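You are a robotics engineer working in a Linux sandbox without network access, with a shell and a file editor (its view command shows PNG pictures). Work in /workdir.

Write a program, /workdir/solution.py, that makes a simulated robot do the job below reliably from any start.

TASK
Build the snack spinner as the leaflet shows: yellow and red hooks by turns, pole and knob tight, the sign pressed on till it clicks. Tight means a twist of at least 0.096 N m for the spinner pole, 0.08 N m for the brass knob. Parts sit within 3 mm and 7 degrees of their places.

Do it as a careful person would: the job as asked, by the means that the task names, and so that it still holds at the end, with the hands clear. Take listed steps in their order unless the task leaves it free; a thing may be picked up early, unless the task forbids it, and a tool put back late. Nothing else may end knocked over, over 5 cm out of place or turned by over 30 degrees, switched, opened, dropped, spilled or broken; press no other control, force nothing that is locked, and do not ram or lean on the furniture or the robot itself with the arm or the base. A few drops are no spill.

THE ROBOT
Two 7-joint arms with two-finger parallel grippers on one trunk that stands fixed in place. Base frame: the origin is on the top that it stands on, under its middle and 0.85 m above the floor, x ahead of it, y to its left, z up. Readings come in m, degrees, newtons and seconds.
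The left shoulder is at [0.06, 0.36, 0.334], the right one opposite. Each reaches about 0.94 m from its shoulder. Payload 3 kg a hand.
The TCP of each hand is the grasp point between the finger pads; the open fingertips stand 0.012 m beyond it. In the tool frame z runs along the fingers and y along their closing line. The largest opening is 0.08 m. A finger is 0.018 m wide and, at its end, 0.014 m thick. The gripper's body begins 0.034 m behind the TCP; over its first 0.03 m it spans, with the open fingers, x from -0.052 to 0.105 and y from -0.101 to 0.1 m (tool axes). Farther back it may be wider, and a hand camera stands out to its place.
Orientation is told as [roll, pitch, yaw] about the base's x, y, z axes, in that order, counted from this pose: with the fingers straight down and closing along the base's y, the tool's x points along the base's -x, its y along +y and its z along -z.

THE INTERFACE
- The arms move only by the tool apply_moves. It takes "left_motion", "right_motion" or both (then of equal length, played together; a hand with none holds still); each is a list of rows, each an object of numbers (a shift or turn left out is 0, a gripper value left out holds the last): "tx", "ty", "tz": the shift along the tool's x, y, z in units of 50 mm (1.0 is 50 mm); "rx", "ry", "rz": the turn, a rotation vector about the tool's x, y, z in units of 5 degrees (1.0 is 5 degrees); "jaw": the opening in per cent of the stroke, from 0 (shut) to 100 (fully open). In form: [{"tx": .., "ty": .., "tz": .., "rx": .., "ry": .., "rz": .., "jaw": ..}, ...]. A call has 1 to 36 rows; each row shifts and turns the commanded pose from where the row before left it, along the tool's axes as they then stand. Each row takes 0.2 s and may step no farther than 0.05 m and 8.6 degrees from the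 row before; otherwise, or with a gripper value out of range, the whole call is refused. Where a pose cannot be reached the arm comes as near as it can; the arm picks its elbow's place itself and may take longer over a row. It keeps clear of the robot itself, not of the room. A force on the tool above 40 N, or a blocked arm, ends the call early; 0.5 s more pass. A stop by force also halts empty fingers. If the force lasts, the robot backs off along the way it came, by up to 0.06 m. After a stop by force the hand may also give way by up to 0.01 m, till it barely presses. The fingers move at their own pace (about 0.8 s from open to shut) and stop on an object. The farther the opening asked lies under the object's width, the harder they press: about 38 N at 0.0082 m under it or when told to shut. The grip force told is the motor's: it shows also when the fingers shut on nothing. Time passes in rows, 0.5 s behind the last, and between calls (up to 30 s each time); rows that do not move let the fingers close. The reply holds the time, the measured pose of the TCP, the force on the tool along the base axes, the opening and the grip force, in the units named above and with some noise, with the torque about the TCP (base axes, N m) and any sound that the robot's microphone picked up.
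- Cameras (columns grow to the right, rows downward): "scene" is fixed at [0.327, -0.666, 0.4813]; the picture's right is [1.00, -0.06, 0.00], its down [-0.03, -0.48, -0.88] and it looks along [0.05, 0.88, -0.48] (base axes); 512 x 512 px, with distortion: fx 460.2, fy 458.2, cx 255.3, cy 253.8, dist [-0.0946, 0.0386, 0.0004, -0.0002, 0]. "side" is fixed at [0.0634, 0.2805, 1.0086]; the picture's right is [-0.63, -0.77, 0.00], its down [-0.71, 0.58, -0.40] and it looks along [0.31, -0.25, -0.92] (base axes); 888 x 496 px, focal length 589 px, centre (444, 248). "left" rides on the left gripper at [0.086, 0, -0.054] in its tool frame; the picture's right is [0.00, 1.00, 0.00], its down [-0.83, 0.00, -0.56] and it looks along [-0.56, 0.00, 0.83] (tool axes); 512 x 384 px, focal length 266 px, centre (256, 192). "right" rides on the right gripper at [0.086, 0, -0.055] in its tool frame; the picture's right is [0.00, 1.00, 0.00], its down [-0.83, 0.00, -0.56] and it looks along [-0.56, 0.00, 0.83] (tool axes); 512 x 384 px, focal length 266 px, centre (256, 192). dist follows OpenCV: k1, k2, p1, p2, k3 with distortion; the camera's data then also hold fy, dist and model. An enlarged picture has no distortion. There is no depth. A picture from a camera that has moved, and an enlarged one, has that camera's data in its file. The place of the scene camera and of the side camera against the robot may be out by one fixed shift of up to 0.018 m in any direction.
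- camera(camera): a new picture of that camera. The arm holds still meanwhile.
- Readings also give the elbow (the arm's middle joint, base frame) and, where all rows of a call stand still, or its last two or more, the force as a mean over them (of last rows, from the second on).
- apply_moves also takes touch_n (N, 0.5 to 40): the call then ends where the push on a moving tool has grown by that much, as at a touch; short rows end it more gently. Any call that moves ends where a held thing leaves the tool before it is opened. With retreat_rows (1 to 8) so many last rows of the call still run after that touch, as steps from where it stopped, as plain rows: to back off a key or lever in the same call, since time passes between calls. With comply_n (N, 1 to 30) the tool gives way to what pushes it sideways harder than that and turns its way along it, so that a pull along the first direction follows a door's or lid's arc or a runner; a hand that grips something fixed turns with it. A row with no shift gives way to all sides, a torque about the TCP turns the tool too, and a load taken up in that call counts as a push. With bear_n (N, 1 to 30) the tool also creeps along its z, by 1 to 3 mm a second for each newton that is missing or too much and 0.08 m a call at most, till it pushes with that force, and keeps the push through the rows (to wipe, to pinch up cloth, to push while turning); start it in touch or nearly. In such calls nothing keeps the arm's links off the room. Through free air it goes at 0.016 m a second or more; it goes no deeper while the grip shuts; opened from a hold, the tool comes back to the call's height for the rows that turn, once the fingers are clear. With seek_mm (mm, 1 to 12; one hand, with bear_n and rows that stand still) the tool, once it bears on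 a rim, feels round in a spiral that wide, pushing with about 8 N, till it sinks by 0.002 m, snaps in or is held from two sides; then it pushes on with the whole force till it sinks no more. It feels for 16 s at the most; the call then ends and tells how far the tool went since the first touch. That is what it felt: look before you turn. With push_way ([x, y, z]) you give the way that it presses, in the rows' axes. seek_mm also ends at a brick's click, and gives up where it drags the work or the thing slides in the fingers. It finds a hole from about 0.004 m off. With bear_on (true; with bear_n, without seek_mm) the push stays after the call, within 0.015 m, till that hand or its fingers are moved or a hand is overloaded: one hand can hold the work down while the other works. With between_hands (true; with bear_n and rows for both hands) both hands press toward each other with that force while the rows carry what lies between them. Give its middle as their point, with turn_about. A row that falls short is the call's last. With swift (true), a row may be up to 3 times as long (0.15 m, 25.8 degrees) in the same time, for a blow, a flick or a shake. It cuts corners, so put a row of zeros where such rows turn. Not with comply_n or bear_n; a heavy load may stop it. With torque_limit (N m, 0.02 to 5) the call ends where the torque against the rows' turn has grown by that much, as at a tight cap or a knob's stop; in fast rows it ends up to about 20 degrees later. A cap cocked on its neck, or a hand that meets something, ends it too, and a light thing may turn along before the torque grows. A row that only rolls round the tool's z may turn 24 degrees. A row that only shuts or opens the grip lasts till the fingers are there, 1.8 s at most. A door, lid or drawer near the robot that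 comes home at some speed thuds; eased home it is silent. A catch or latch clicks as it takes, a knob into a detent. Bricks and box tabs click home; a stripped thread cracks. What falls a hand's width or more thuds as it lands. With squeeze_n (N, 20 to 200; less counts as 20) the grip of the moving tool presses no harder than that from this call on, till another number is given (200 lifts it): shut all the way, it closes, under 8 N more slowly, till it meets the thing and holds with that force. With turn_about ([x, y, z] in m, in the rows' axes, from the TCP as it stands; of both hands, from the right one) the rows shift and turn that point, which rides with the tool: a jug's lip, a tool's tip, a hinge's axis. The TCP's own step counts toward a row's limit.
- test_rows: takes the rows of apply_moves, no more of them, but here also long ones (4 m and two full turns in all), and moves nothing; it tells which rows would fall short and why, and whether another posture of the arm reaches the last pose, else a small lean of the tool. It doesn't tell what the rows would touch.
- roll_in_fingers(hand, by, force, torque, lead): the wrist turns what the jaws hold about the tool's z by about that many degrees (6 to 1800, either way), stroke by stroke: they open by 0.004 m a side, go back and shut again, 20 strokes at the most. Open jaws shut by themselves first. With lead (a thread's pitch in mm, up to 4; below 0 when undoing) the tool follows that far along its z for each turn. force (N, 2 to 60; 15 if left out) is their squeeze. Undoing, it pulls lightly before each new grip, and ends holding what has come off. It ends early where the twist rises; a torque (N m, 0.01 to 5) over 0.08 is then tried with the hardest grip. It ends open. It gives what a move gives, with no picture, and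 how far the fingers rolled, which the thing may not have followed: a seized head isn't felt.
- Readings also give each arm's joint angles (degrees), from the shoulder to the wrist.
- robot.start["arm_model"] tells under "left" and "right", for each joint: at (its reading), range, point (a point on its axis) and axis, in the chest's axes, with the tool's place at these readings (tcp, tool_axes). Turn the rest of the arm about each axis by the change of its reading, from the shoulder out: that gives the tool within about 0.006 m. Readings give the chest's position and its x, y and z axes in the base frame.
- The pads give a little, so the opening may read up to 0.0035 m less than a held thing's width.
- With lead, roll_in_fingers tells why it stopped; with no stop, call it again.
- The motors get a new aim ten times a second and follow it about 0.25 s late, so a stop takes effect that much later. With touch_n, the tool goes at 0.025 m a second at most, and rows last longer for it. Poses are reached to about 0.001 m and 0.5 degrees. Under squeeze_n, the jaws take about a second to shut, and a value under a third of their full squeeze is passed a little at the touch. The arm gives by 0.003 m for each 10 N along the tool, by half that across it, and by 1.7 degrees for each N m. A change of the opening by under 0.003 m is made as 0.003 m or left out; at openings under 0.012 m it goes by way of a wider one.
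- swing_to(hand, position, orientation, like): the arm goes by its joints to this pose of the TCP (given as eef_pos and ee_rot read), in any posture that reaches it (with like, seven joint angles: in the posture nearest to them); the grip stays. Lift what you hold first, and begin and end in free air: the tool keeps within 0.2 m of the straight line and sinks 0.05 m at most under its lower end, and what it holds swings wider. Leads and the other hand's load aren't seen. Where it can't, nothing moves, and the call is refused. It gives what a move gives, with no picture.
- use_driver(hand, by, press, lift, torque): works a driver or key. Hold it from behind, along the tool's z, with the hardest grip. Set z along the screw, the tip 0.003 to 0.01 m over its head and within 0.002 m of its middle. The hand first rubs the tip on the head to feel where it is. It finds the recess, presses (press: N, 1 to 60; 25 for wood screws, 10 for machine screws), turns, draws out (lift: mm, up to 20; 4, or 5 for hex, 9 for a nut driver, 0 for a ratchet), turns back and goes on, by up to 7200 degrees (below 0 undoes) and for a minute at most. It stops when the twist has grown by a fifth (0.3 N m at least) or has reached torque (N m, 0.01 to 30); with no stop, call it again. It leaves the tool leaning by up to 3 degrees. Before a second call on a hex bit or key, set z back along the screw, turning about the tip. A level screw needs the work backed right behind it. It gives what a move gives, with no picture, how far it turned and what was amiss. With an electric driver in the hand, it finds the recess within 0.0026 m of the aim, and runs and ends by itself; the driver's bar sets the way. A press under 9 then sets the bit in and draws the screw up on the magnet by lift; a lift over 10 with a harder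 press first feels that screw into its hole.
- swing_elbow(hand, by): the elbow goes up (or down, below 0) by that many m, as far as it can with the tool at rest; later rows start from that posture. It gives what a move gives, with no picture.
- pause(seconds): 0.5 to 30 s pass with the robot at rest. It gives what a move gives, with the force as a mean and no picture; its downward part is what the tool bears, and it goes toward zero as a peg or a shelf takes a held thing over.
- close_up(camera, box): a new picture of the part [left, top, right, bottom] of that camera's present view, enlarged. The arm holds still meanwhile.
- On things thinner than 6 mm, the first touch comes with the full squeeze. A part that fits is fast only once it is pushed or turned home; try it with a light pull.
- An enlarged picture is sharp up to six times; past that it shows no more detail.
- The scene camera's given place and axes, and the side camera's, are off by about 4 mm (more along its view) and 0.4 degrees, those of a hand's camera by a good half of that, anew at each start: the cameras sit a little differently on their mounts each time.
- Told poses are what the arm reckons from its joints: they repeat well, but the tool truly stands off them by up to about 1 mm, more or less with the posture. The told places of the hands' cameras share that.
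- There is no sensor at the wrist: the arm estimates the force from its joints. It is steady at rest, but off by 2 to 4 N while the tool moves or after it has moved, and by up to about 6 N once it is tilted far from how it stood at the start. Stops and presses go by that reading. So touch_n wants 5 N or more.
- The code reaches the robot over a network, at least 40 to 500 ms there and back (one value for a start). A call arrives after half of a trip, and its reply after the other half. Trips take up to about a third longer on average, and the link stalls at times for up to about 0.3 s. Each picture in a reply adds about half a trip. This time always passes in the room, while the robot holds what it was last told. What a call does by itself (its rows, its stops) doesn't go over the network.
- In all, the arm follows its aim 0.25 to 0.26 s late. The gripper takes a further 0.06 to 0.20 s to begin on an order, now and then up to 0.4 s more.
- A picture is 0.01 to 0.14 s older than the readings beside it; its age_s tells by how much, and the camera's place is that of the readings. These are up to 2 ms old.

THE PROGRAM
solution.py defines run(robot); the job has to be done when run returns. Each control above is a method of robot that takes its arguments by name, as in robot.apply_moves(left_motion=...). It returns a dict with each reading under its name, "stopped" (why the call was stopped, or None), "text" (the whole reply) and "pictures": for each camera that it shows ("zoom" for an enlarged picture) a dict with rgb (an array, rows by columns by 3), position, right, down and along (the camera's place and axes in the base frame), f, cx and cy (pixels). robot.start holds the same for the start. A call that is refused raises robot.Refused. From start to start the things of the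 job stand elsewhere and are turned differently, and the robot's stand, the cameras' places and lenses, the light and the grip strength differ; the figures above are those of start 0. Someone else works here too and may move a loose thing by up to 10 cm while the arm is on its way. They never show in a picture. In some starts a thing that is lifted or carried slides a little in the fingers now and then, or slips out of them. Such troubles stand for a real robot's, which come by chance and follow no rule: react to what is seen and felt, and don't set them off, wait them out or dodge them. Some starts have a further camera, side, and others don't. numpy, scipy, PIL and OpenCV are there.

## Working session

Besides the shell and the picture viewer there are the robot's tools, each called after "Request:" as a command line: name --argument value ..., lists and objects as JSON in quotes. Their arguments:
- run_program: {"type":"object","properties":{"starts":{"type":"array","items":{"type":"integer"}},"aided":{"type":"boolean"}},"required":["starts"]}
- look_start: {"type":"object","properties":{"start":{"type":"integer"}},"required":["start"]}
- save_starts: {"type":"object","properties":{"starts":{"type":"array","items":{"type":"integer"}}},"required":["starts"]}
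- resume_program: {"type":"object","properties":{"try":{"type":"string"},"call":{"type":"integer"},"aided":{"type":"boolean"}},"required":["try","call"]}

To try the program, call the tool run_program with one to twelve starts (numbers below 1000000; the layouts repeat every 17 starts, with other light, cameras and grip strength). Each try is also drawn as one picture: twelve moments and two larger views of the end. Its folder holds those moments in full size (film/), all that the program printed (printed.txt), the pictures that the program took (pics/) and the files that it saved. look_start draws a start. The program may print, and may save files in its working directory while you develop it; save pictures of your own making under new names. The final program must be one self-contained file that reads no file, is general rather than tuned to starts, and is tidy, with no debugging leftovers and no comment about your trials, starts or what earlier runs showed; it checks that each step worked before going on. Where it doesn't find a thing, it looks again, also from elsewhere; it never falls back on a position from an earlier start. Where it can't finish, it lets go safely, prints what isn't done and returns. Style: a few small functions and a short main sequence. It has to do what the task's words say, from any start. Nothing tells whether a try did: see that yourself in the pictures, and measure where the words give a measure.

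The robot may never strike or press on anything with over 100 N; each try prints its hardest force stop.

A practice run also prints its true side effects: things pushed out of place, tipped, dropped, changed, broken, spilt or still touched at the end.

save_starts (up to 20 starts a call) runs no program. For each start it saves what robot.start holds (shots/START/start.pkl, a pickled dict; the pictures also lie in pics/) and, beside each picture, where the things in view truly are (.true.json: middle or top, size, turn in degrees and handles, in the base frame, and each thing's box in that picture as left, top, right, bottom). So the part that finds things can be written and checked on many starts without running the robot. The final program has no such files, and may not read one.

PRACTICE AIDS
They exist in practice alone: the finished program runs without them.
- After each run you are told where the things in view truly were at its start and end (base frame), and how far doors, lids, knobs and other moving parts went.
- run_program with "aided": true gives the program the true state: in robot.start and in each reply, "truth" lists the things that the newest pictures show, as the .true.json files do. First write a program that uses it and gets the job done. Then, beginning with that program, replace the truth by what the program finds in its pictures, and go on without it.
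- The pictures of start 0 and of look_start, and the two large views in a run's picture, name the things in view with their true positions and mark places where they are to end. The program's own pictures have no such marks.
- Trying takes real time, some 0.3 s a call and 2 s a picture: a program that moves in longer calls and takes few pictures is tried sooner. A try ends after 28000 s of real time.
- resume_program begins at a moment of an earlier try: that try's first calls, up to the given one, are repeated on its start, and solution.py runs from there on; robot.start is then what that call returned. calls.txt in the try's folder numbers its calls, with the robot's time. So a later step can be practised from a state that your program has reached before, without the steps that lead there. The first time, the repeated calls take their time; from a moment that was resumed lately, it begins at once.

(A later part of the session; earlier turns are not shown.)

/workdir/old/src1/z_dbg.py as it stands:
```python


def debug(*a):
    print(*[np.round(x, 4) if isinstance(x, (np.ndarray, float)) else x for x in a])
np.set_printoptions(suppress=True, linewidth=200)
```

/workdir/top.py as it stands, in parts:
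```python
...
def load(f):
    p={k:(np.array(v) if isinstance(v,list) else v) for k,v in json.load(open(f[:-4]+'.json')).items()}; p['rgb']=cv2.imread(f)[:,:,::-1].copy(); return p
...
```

```bash
cd /workdir && cat src/e_job.py src/z_dbg.py cell0.py
```

```text
# ---------------------------------------------------------------- handling

GIVE = 0.0003  # how far the arm gives for each newton
OPEN_BY = 0.014  # how much wider than a part the fingers open
FEEL_ROUND = sorted(grid((0.004, 0.0013, 0), 0.0013)[:, :2, 3], key=lambda p: norm(p * [1, 2.1]))  # along and across the camera's view


def above(T, height):
    return shift(z=height) @ T


def locate(part, guess, views, play, screens, reach=0.005, yaws=(0,)):
    """The pose near the guess at which the views show the part."""
    poses = (grid((reach, reach, 0), 0.001)[:, None] @ guess @ turn(Z, yaws)).reshape(-1, 4, 4)
    T, quality = best_fit(part.shape, guess, views, poses, play, screens)
    D = inv(guess) @ T; debug("  locate", part.name, quality, T[:3, 3] * 1000, D[:3, 3] * 1000, np.degrees(rotvec_of(D)).round(1)); keep(part.name, views, part.shape, T)
    if quality < 0.35:
        raise Trouble(f"the {part.name} is not where it was")
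    return T


def locate_spinner(cell, views):
    spinner = cell.built()
    yaws = np.arange(-30, 31, 3) if spinner.shape.holes else (0,)
    cell.spinner.pose = locate(spinner, spinner.pose, views, (0.003, 0.003, 0.0007, 0.1, 0.1, 30), [], yaws=yaws)


def seat_cost(cell, arm, part, hold, seats):
    """How hard it is for the arm, holding the part that way, to set it on one of the seats."""
    fingers = finger_balls(part.width) + finger_balls(part.width + OPEN_BY)
    ways = [[above(cell.spinner.pose @ S @ hold, height) for height in (part.depth + 0.04, 0)] for S in seats]
    found = arm.choose(ways, None, fingers, cell.obstacles(cell.hooks + [part]), True, 1)
    return found[0][0] if found else 99


def grip_options(cell, part, holds, seats=(), then=()):
    """Ways to take the part, make these moves with it and set it on one of the seats, as (cost, arm, hold, posture)."""
    fingers = finger_balls(part.width) + finger_balls(part.width + OPEN_BY)
    solids, options = cell.obstacles(cell.hooks if part in cell.hooks else [part]), []
    for arm in cell.arms:
        holds_costs = [(hold, cost + (seat_cost(cell, arm, part, hold, seats) if len(seats) else 0)) for hold, cost in holds]
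        tries = [(spin @ hold, cost) for hold, cost in holds_costs for spin in part.spins]
        ways = [[above(part.pose @ hold, 0.05), part.pose @ hold] + [part.pose @ T @ hold for T in then] for hold, _ in tries]
        costs = [cost + 6 * abs(way[1][Z, Y]) for way, (_, cost) in zip(ways, tries)]
        options += [(cost + 0.5 * (arm.name == "left"), arm, tries[i][0], q) for cost, i, q in arm.choose(ways, costs, fingers, solids, True)]
    return sorted(options, key=lambda option: option[0])


def plan_grip(cell, part, holds, seats=(), then=()):
    """Bring a hand over the part."""
    for cost, arm, hold, q in grip_options(cell, part, holds, seats, then)[:6]:
        cell.park(arm.other)
        arm.jaws(part.width + OPEN_BY)
        if arm.swing(q):
            debug("grip", part.name, arm.name, cost, "tilt", angle_between((part.pose @ hold)[:3, 2], -np.eye(3)[2]), q.round())
            return arm, hold
    raise Trouble(f"no hand can take the {part.name}")


def reach_for(cell, part, holds, seats=(), then=()):
    """Put the open fingers of a hand round the part."""
    arm, hold = plan_grip(cell, part, holds, seats, then)
    view = arm.picture(*part.shape.extent(part.pose))
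    part.pose = locate(part, part.pose, [view], (0.003, 0.003, 0.0005, 1, 1, 4), cell.screens([part]), 0.008, np.arange(-8, 8.1, 1))
    arm.settle(above(part.pose @ hold, 0.025))
    if arm.feel(part.pose @ hold) > 0.002:
        raise Trouble(f"something is in the way at the {part.name}")
    return arm, hold


def take(cell, part, seats):
    """Pick the part up."""
    arm, hold = reach_for(cell, part, part.holds, seats)
    width = arm.jaws(0); say(arm, "shut")
    if abs(width - part.width) > 0.003:
        raise Trouble(f"the fingers missed the {part.name}")
    arm.grip, part.base, part.place = inv(hold), None, None
    arm.move(above(arm.tool, 0.02), 0.005)
    arm.move(above(arm.tool, 0.03))
    arm.load = placed(arm.grip, part.shape.solids)
    return arm


def measure_grip(arm, part):
    """Find how the part really lies in the fingers."""
    T, shape = arm.tool @ arm.grip, part.shape.moved(arm.grip)
    views = [arm.picture(*part.shape.extent(T), with_load=False), arm.picture(T[:3, 3], 0.025, with_load=False)]
    pitches = np.arange(-12, 12, np.degrees(0.0006 / shape.radius))
    slides = (grid((0.007, 0, 0.009), 0.001)[:, None] @ turn(Y, pitches)).reshape(-1, 4, 4)
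    tool, quality = best_fit(shape, arm.tool, views, arm.tool @ slides, (0.001, 0.0003, 0.003, 0.5, 2, 1))
    D = inv(arm.tool) @ tool; debug("  held", part.name, quality, D[:3, 3] * 1000, np.degrees(rotvec_of(D)).round(1)); keep("held", views, shape, tool)
    arm.grip = inv(arm.tool) @ tool @ arm.grip
    arm.load = placed(arm.grip, part.shape.solids)


def way_down(cell, arm, part, seat):
    """Places over the seat for the held part: two from which the camera sees past it, then straight down."""
    spinner, touch = cell.built(), above(seat, part.depth)[:3, 3]
    clear = spinner.shape.high[Z] - seat[Z, 3] - part.shape.low[Z] + 0.012
    across = np.cross(arm.grip[Y, :3], (0, 0, 1))

    def seen(aside):
        points, _ = spinner.shape.outline(spinner.pose, arm.view_from(spinner.pose @ seat @ aside @ inv(arm.grip)))
        return np.exp(-norm(points - touch, axis=1) / 0.03).sum()

    lookouts = [max((shift(*across * s) @ shift(z=z) for s in np.arange(-0.075, 0.08, 0.025)), key=seen) for z in (clear + 0.03, clear)]
    return lookouts + [shift(z=clear), shift(z=part.depth + 0.008)]


def set_on(cell, arm, part, seats, then=()):
    """Lower the held part on to one of the seats, which are given in the spinner's frame."""
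    def tool(seat):
        return cell.spinner.pose @ seat @ inv(arm.grip)

    fingers = finger_balls(part.width) + finger_balls(part.width + OPEN_BY)
    stops = way_down(cell, arm, part, seats[0])
    seat = seats[arm.go([[tool(S @ T) for T in [*stops, np.eye(4), *then]] for S in seats], fingers=fingers)]
    debug("  at", arm.joints.round(), stops[0][:3, 3] * 1000, stops[1][:3, 3] * 1000)
    measure_grip(arm, part)
    views = []
    for k, T in enumerate(stops):
        arm.move(tool(seat @ T))
        views.append(arm.picture(above(cell.spinner.pose @ seat, part.depth)[:3, 3], 0.04))
        if k in (1, 3):
            locate_spinner(cell, views)
    across = arm.tool[:3, Y] * [1, 1, 0]
    for a, b in FEEL_ROUND:
        if lower(arm, shift(*a * np.cross(across, (0, 0, 1)) + b * across) @ cell.spinner.pose @ seat, part.depth):
            part.base, part.place = cell.spinner, seat
            return seat
        arm.move(above(arm.tool, 0.005))
    raise Trouble(f"the {part.name} does not go on to the spinner")


def lower(arm, seat, depth):
    """Steer the held part down until it meets something; tell whether that is the seat."""
    free, log = arm.push, []
    while True:
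        x, y, z = (seat - arm.tool @ arm.grip)[:3, 3]; log.append((x * 1000, y * 1000, z * 1000, arm.push - free))
        if arm.push - free > 7 or z > 0.005:
            break
        steer = 0.8 * (-z > depth - 0.001)
        arm.move(shift(steer * x, steer * y, -0.003 if 0.004 < -z < depth - 0.004 else -0.0015) @ arm.tool)
    debug("   ", " ".join("%.1f,%.1f,%.1f(%.0f)" % tuple(e) for e in log))
    arm.move(above(arm.tool, (arm.push - free) * GIVE)); say(arm, "down")
    return -z < 0.004


def let_go(arm, part):
    arm.load = []
    arm.jaws(part.width + OPEN_BY)
    arm.move(above(arm.tool, 0.05), 0.015)


def screw(cell, arm, part, hold, lead, squeeze):
    """Turn the part that is between the fingers, stroke by stroke, until they slip on it."""
    start, slips = part.pose @ hold, 0
    for stroke in range(20):
        arm.jaws(0, squeeze)
        if stroke == 0:
            arm.follow([part.pose @ turn(Z, -a) @ shift(z=-a / 360 * lead) @ inv(part.pose) @ arm.tool for a in range(8, 121, 8)])
        else:
            arm.roll(120, lead)
        twist = float(arm.read("torque")[Z]); snd = cell.readings["text"].count("crack")
        t = truths(cell)
        arm.jaws(part.width + 0.008)
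        twist -= float(arm.read("torque")[Z])
        debug("  stroke", stroke, twist, arm.tool[:3, 3] * 1000, [(t[k]["yaw"], t[k]["centre"][2]) for k in (part.name, "spinner foot") if k in t], snd)
        slips = slips + 1 if twist > 0.08 else 0
        if slips == 2:
            break
        arm.roll(-120, lead)
        arm.settle(start)
    arm.load = []
    arm.move(above(arm.tool, 0.05), 0.015)


STROKE = turn(Z, [-30, -60, -90, -120])


def guide(cell, hooks, moves):
    """Straddle one of the hooks with the fingers and lead it, with what it sits in, through these moves."""
    def then(hook):
        return inv(hook.pose) @ moves[[len(moves) // 2, -1]] @ hook.pose

    hook = min(hooks, key=lambda hook: least_cost(grip_options(cell, hook, hook.holds, then=then(hook))))
    arm, _ = reach_for(cell, hook, hook.holds, then=then(hook))
    arm.jaws(hook.width + 0.004)
    stopped = arm.follow(moves @ arm.tool); say(arm, "guided")
    hook.base.pose = moves[-1] @ hook.base.pose
    let_go(arm, hook)


def least_cost(options):
    return options[0][0] if options else 99


def slide_board(cell, hook):
    """Where the hook is too close to the robot for a hand, slide the board a little away from it."""
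    board, costs = hook.base, {}
    home = board.pose
    for distance in np.arange(0, 0.041, 0.01):
        board.pose = shift(distance) @ home
        costs[distance] = least_cost(grip_options(cell, hook, hook.holds)) + 40 * distance + 2 * (distance > 0)
    board.pose, distance = home, min(costs, key=costs.get); debug("slide", costs)
    if distance:
        guide(cell, [h for h in cell.hooks if h.base is board], np.array([shift(x) for x in np.linspace(0, distance, 11)[1:]]))


def turn_hub(cell, hook, holes):
    """Turn the hub until one of these holes is where a hand can put the hook in."""
    hung = [h for h in cell.hooks if h.base is cell.spinner]
    costs = [least_cost(grip_options(cell, hook, hook.holds, [hole_seat(k / 2)])) for k in range(12)]
    steps = min((costs[(2 * k + n) % 12] + 0.3 * abs(n) + 0.7 * (n != 0), n) for k in holes for n in range(-6, 7) if hung or not n)[1]; debug("hub", np.array(costs), holes, steps)
    while steps:
        n = np.clip(steps, -2, 2)
        guide(cell, hung, cell.spinner.pose @ turn(Z, np.linspace(0, 30 * n, 13)[1:]) @ inv(cell.spinner.pose))
        steps -= n


def hole_seat(k):
    return turn(Z, 60 * k) @ shift(0.019, 0, 0.202)


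import pickle
LOG = []
def debug(*a):
    print(*[np.round(x, 2) if isinstance(x, (np.ndarray, float)) else x for x in a])
np.set_printoptions(suppress=True, linewidth=200)
def keep(tag, views, shape, T):
    for v in views:
        im = v.rgb[:, :, ::-1].copy()
        p, n = shape.outline(T, v)
        for u in v.project(carry(T, p)): cv2.circle(im, tuple(int(x * 16) for x in u), 12, (255, 0, 255), -1, cv2.LINE_AA, 4)
        cv2.putText(im, '%d %s' % (len(LOG), tag), (3, 14), 0, 0.5, (0, 255, 255), 1)
        cv2.imwrite('k%03d.jpg' % len(LOG), im); LOG.append(0)
def say(A,tag):
    r=A.cell.readings; t=r['text']
    debug('  '+tag,'t=%.0f'%r['time_s'],(A.tool[:3,3]*1000).round(1),'F',A.read('ft_force').round(1),'w',A.read('width')*1000,'g',A.read('grip_force'),'|',str(r['stopped'])[:70],'|',' '.join(l for l in t.split('\n') if not l.startswith(('left_','right_','time_s','chest','right joints','left joints','stopped in row')))[:200])
def truths(c,cam='scene'):
    return {t['name']:t for t in c.robot.camera(camera=cam).get('truth',[])}

class Counted:
    def __init__(s, robot, n=0): s.__dict__.update(r=robot, n=n)
    def __getattr__(s, k):
        v = getattr(s.r, k)
        if k in ('start', 'Refused'): return v
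        def f(*a, **kw):
            out = v(*a, **kw); s.__dict__['n'] += 1
            return out
        return f
def save_state(c, step):
    st = dict(step=step, n=c.robot.n, readings={k: v for k, v in c.readings.items() if k != 'pictures'}, poses=[(p.base and c.parts.index(p.base), p.place) for p in c.parts],
              arms=[{k: v for k, v in a.__dict__.items() if k not in ('cell', 'robot')} for a in c.arms], extra={k: v for k, v in c.__dict__.items() if k not in ('robot', 'readings', 'arms', 'parts', 'spinner', 'hooks')})
    pickle.dump(st, open('ck%d.pkl' % step, 'wb')); debug('== checkpoint', step, 'call', c.robot.n, 't', c.readings['time_s'])
def seg(a,b): return bar(*[sorted(v) for v in zip(a,b)])
FE=[seg((8.79,9.47,-5),(8.79,9.47,8)),seg((-7,8.35,-5.6),(7,8.35,-5.6)),seg((8.79,14.35,-5),(8.79,14.35,8)),seg((8.79,3,-5.6),(8.79,7,-5.6)),seg((-8.79,1.5,-5.6),(-8.79,6,-5.6))]
def calibrate(A):
    A.camera_error=np.eye(4)
    side=placed(shift(y=0.04),FE); mirror=[(shift(*(at[:3,3]*[1,-1,1])),h,r) for at,h,r in side]
    sh=Shape([],side+mirror); views=[A.picture(p,0.018) for p in carry(A.tool,[(0.005,0.047,0),(0.005,-0.047,0)])]
    for v in views: v.screens=[]
    T,q=max((fit(sh,S,views,(4e-3,4e-3,4e-3,.2,.2,.2),(12,8,5,3,2,2),prior=A.tool) for S in search(sh,A.tool,views,A.tool@CAMERA@grid((0.007,0.007,0.01),(0.001,0.001,0.002))@inv(CAMERA),4,keep=5)),key=lambda f:f[1])
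    A.camera_error=inv(views[0].eye)@A.tool@inv(T)@views[0].eye
    debug('cal',A.name,q,A.camera_error[:3,3]*1000,np.degrees(rotvec_of(A.camera_error)))
def eye_at(P,az,el,d,roll=0):
    return shift(*P)@turn(Z,az)@turn(Y,-90-el)@turn(Z,-90+roll)@shift(z=-d)@inv(CAMERA)
class Cell:
    def __init__(s, robot, readings=None):
        s.robot=robot; s.readings=dict(readings or robot.start); s.arms=[Arm(s,'right'),Arm(s,'left')]; s.dy=0; s.parts=[]
    first_pictures={n:dict(rgb=np.zeros((384,512,3),np.uint8),f=266.,cx=256,cy=192) for n in ('left','right')}
    def built(s):
        sh=[s.spinner.shape]+[p.shape.moved(p.place) for p in s.parts if p.base is s.spinner]
        P=Part('spinner',Shape(sum((x.solids for x in sh),[]),sum((x.holes for x in sh),[])),[]); P.pose=s.spinner.pose; return P
    def screens(s,but=()): return [x for p in s.parts if p not in but for x in p.solids]
    def obstacles(s,but=()):
        return [box((0.12,1),(-2,2),(0.9,2)),box((-1,1),(-2,2),(-1,0)),box((0.68,1),(-2,2),(0,2)),box((0.19,1),(0.525+s.dy,1),(0,2)),box((0.2,1),(-1,-0.31+s.dy),(0,0.28)),
          box((-0.3,0.05),(-0.05,0.05),(0,0.12)),box((-0.4,0.02),(-0.03,0.03),(0,1)),box((0,0.2),(-0.215,0.215),(0,0.33),shift(0.52,0.063)@turn(Z,2)@turn(Y,36))]+s.screens(but)
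    def park(s,A):
        q=np.array([0,-60,0,125,0,85,-45.])
        if abs(A.joints-q).max()>10: A.swing(q)
```

```bash
cd /workdir && cat e6a.py e6b.py e6c.py e9.py off.py
```

```text
def setup(robot,RESUME):
    st=pickle.load(open(RESUME,'rb')) if RESUME else None
    c=Cell(Counted(robot,st['n'] if st else 0),st and st['readings']); R,L=c.arms
    T={t['name']:t for t in c.readings['truth']} if not st else None
    def at(n,z): return shift(*T[n]['centre'][:2],z)@turn(Z,T[n]['yaw'])
    foot=Part('spinner foot',FOOT,[]); pole=Part('spinner pole',POLE,[],10,grips(153,[0]),ALL_ROUND,9.5)
    ring=Part('bearing ring',RING,[],26,grips(1.5,[0,15,-15,30,45]),ALL_ROUND,42); hub=Part('spinner hub',HUB,[],58,grips(4,[0,15,-15,30]),ALL_ROUND,34)
    knob=Part('brass knob',KNOB,[],26,[(shift(z=0.016)@DOWN@turn(Y,t),abs(abs(t)-60)/60) for t in (45,60,75,90,-45,-60,-75,-90)],ALL_ROUND,7)
    sign=Part('snack sign',SIGN,[],5,grips(42,[0,15,-15]),[0,180],12)
    pb=Part('pb',PART_BOARD,[]); hb=Part('hb',HOOK_BOARD,[])
    hooks=[Part('hook',HOOK,[],7.8,[(shift(0.017)@turn(Z,s)@g,k) for s in (0,180) for g,k in grips(2.5,[0,15,-15,30,-30])],[0],15) for k in range(6)]
    c.parts=[foot,pole,ring,hub,knob,sign,pb,hb]+hooks; c.spinner=foot; c.hooks=hooks
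    if st:
        for p,P in zip(c.parts,st['poses']): p.base,p.place=None if P[0] is None else c.parts[P[0]],P[1]
        for a,d in zip(c.arms,st['arms']): a.__dict__.update(d)
        c.__dict__.update(st['extra'])
        return c,st['step']
    foot.pose=at('spinner foot',0); pole.pose=at('spinner pole',0.01); ring.pose=at('bearing ring',0.01); hub.pose=at('spinner hub',0.01); sign.pose=at('snack sign',0.01)
    knob.pose=shift(0.324,-0.172,0.023)@turn(Z,39)@turn(Y,90)@shift(z=-0.0205)
    pb.pose=shift(0.357,-0.12)@turn(Z,3); hb.pose=at('hook board',0)@turn(Z,90)
    ts=sorted([t for t in robot.start['truth'] if t['name'].endswith(' hook')],key=lambda t:t['centre'][0])
    c.colours=[t['name'] for t in ts]
    for h,t in zip(hooks,ts): h.base=hb; h.pose=shift(*t['centre'][:2],0.021)@turn(Z,t['yaw'])@shift(-0.051)
    L.move(shift(0.45,0.38,0.38)@DOWN)
    calibrate(L); calibrate(R)
    return c,0
def rnd(z): return [shift(z=z*MM)@turn(Z,a) for a in ALL_ROUND]
def mount(c,part,seats,then=()):
    A=take(c,part,seats); return A,set_on(c,A,part,seats,then)
def go(c,first,steps):
    for k,f in enumerate(steps):
        if k>=first:
            save_state(c,k); f()
    save_state(c,len(steps))
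def run(robot):
    c,first=setup(robot,None)
    foot,pole,ring,hub,knob,sign,pb,hb,*hooks=c.parts
    def sp():
        A,S=mount(c,pole,rnd(26.5),STROKE); screw(c,A,pole,pole.holds[0][0],0.0015,28); join(c,pole,shift(z=0.022))
    def put(p,seats):
        A,S=mount(c,p,seats); let_go(A,p); return S
    def sr(): put(ring,rnd(172)); join(c,ring,shift(z=0.172))
    def sh(): S=put(hub,rnd(180)); foot.pose=foot.pose@S@shift(z=-0.18); join(c,hub,shift(z=0.18))
    def sk():
        A,h=reach_for(c,knob,grips(6,[0]),then=STROKE); screw(c,A,knob,h,0.001,20); join(c,knob,shift(z=0.204))
    go(c,first,[sp,sr,sh,lambda:put(knob,rnd(207)),sk])
def run(robot):
    c,first=setup(robot,RES)
    foot,pole,ring,hub,knob,sign,pb,hb,*hooks=c.parts
    if not hasattr(c,'free'): c.free=[0,1,2,3,4,5]
    def put(p,seats):
        A,S=mount(c,p,seats); let_go(A,p); return S
    def hk(i):
        ks=[k for k in c.free if k%2==(c.colours[i][0]=='r')]
        slide_board(c,hooks[i]); turn_hub(c,hooks[i],ks)
        seats=[hole_seat(k) for k in ks]
        S=put(hooks[i],seats); k=ks[[s is S for s in seats].index(True)]; c.free.remove(k)
        t=truths(c); debug('  hub',t['spinner hub']['yaw'],heading(foot.pose[:3,0]),k)
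    def sg():
        seats=[turn(Z,60*k)@shift(z=0.2328) for k in range(6)]
        A=take(c,sign,seats)
        try: set_on(c,A,sign,seats)
        except Trouble as t: debug(t)
        for n in (10,15,20,25,30):
            A.rows([{}]*5,bear_n=n); say(A,'bear %d'%n); debug((A.tool@A.grip)[:3,3]*1000)
        let_go(A,sign)
    go(c,first,[None]*5+[lambda i=i:hk(i) for i in (0,1,4,2,3,5)]+[sg])
def viewpoint(x,y,z,yaw,pitch): return shift(x,y,z)@turn(Z,yaw)@DOWN@turn(Y,34.15-pitch)@shift(-0.086,0,0.0545)
def run(robot):
    c=Cell(Counted(robot)); R,L=c.arms
    c.obstacles=lambda but=():[box((0.12,1),(-2,2),(0.9,2)),box((0.68,1),(-2,2),(0,2)),box((0.19,1),(0.52,1),(0,2)),box((0.15,1),(-1,1),(0,0.3)),box((-0.4,0.02),(-0.03,0.03),(0,1))]
    L.move(shift(y=min(0,0.36-L.tool[1,3]))@L.tool); R.move(shift(0.5,R.tool[1,3],0.42)@DOWN)
    calibrate(L); calibrate(R); L.jaws(0); R.jaws(0)
    out=[]; truth={}
    for A,a,n in ((R,(0.3,-0.1,0.48,0,8),4),(R,(0.2,0.05,0.58,0,30),2),(L,(0.3,0.3,0.48,0,8),3)):
        c.park(A.other); A.go([[viewpoint(*a)]])
        r=robot.camera(camera=A.name)
        for t in r.get('truth',[]): truth[t['name'],tuple(t['centre'])]=t
        p=r['pictures'][A.name]; big=np.zeros((384*n,512*n,3),np.uint8)
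        for i in range(n):
            for j in range(n):
                b=[512*i/n,384*j/n,512*(i+1)/n,384*(j+1)/n]; b=[int(np.floor(b[0])),int(b[1]),int(np.floor(b[0]))+int(np.ceil(512/n)),int(b[3])]; b[2]=min(b[2],512)
                z=robot.close_up(camera=A.name,box=b)['pictures']['zoom']
                s=266*n/z['f']; M=np.array([[s,0,256*n-0.5-s*(z['cx']-0.5)],[0,s,192*n-0.5-s*(z['cy']-0.5)]])
                w=cv2.warpAffine(z['rgb'],M,(512*n,384*n),flags=cv2.INTER_LINEAR,borderMode=cv2.BORDER_REPLICATE)
                big[384*j:384*(j+1),512*i:512*(i+1)]=w[384*j:384*(j+1),512*i:512*(i+1)]
        screens=[s for arm in c.arms for s in placed(arm.tool,hand_solids(arm.read('width')))]
        out.append(dict(whole={k:p[k] for k in ('rgb','f','cx','cy')},big=dict(rgb=big,f=p['f']*n,cx=256*n,cy=192*n),eye=told_eye(p)@A.camera_error,screens=screens))
    pickle.dump((out,list(truth.values())),open('survey.pkl','wb'))
import pickle,json,glob,time,sys
for f in ('src/a_geom','src/b_arm','src/c_view','src/d_parts','src/e_job','src/z_dbg','cell0','e6a'): exec(open(f'/workdir/{f}.py').read())
class Fake:
    def __init__(s,n): s.start=pickle.load(open(f'shots/{n}/start.pkl','rb'))
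def things(n):
    out={}
    for f in glob.glob(f'shots/{n}/pics/*.true.json'):
        for t in json.load(open(f))['things']: out[t['name'],tuple(t['centre'])]=t
    return list(out.values())
```

```bash
cd /workdir && cat > sv.py <<'E'
import pickle,sys,cv2,numpy as np
n=sys.argv[1]
out,truth=pickle.load(open(f'surveys/{n}.pkl','rb'))
ims=[cv2.resize(o['big']['rgb'][:,:,::-1],(1024,768),interpolation=cv2.INTER_AREA) for o in out]+[cv2.resize(out[0]['whole']['rgb'][:,:,::-1],(1024,768))]
cv2.imwrite('pics/sv.png',np.vstack([np.hstack(ims[:2]),np.hstack(ims[2:])]))
for t in truth: print(t)
E
python3 sv.py 2; cat mont.py last.sh
```

```text
{'name': 'spinner foot', 'centre': [0.275, 0.154, 0.018], 'size': [0.17, 0.17, 0.036], 'yaw': 177.0, 'tilt': 0, 'foot_top_z': [0.0, 0.036]}
{'name': 'bearing ring', 'centre': [0.293, -0.091, 0.009], 'size': [0.026, 0.025, 0.008], 'yaw': 74.0, 'tilt': 25, 'foot_top_z': [-0.002, 0.019]}
{'name': 'spinner hub', 'centre': [0.393, -0.091, 0.019], 'size': [0.058, 0.058, 0.022], 'yaw': 65.0, 'tilt': 17, 'foot_top_z': [-0.003, 0.041]}
{'name': 'yellow hook', 'centre': [0.245, 0.354, 0.023], 'size': [0.109, 0.008, 0.034], 'yaw': -90.0, 'tilt': 0, 'foot_top_z': [0.006, 0.04]}
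{'name': 'yellow hook', 'centre': [0.285, 0.354, 0.023], 'size': [0.109, 0.008, 0.034], 'yaw': -90.0, 'tilt': 0, 'foot_top_z': [0.006, 0.04]}
{'name': 'red hook', 'centre': [0.325, 0.354, 0.023], 'size': [0.109, 0.008, 0.034], 'yaw': -90.0, 'tilt': 0, 'foot_top_z': [0.006, 0.04]}
{'name': 'red hook', 'centre': [0.365, 0.354, 0.023], 'size': [0.109, 0.008, 0.034], 'yaw': -90.0, 'tilt': 0, 'foot_top_z': [0.006, 0.04]}
{'name': 'yellow hook', 'centre': [0.405, 0.354, 0.023], 'size': [0.109, 0.008, 0.034], 'yaw': -90.0, 'tilt': 0, 'foot_top_z': [0.006, 0.04]}
{'name': 'red hook', 'centre': [0.445, 0.354, 0.023], 'size': [0.109, 0.008, 0.034], 'yaw': -90.0, 'tilt': 0, 'foot_top_z': [0.006, 0.04]}
{'name': 'spinner pole', 'centre': [0.401, -0.218, 0.106], 'size': [0.028, 0.028, 0.192], 'yaw': -87.0, 'tilt': 0, 'foot_top_z': [0.01, 0.202]}
{'name': 'brass knob', 'centre': [0.307, -0.162, 0.023], 'size': [0.026, 0.026, 0.041], 'yaw': 85.0, 'tilt': 91, 'foot_top_z': [0.009, 0.036]}
{'name': 'snack sign', 'centre': [0.459, -0.17, 0.042], 'size': [0.088, 0.015, 0.064], 'yaw': -87.0, 'tilt': 0, 'foot_top_z': [0.01, 0.074]}
{'name': 'crown cap', 'centre': [0.392, -0.351, 0.273], 'size': [0.031, 0.029, 0.006], 'yaw': -76.0, 'tilt': 0, 'foot_top_z': [0.27, 0.277]}
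{'name': 'ring pull', 'centre': [0.28, -0.402, 0.164], 'handles': [[0.299, -0.406, 0.164]], 'moves': 'turns', 'axis': [-0.21, -0.98, 0.0], 'pivot': [0.278, -0.402, 0.163], 'now': -0.0, 'shut_open': [0.0, 85.0]}
{'name': 'beer bottle', 'centre': [0.392, -0.351, 0.137], 'size': [0.073, 0.073, 0.275], 'yaw': -76.0, 'tilt': 0, 'foot_top_z': [0.0, 0.275]}
{'name': 'pole board', 'centre': [0.369, -0.174, 0.011], 'size': [0.15, 0.25, 0.021], 'yaw': -87.0, 'tilt': 0, 'foot_top_z': [0.0, 0.021]}
{'name': 'hook board', 'centre': [0.345, 0.35, 0.011], 'size': [0.17, 0.25, 0.021], 'yaw': -90.0, 'tilt': 0, 'foot_top_z': [0.0, 0.021]}
{'name': 'spinner leaflet', 'centre': [0.613, 0.164, 0.133], 'size': [0.42, 0.193, 0.265], 'yaw': -88.0, 'tilt': 0, 'foot_top_z': [0.0, 0.265]}
{'name': 'crown cap', 'centre': [0.49, -0.343, 0.273], 'size': [0.031, 0.029, 0.006], 'yaw': -52.0, 'tilt': 0, 'foot_top_z': [0.27, 0.277]}
import sys,cv2,numpy as np
def mont(files,out,cols=3,w=None):
    ims=[cv2.imread(f) if isinstance(f,str) else f for f in files]
    if w: ims=[cv2.resize(i,(w,int(i.shape[0]*w/i.shape[1])),interpolation=cv2.INTER_AREA if w<i.shape[1] else cv2.INTER_CUBIC) for i in ims]
    H=max(i.shape[0] for i in ims);W=max(i.shape[1] for i in ims)
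    rows=(len(ims)+cols-1)//cols
    o=np.zeros((rows*H,cols*W,3),np.uint8)
    for k,i in enumerate(ims):
        o[k//cols*H:k//cols*H+i.shape[0],k%cols*W:k%cols*W+i.shape[1]]=i
        if isinstance(files[k],str): cv2.putText(o,files[k].split('/')[-1][:-4],(k%cols*W+3,k//cols*H+12),0,0.4,(0,255,255),1)
    cv2.imwrite(out,o)
if __name__=='__main__':
    w=int(sys.argv[3]); mont(sys.argv[4:],sys.argv[1],int(sys.argv[2]),w or None)
ls -d /workdir/runs/* | tail -1
```

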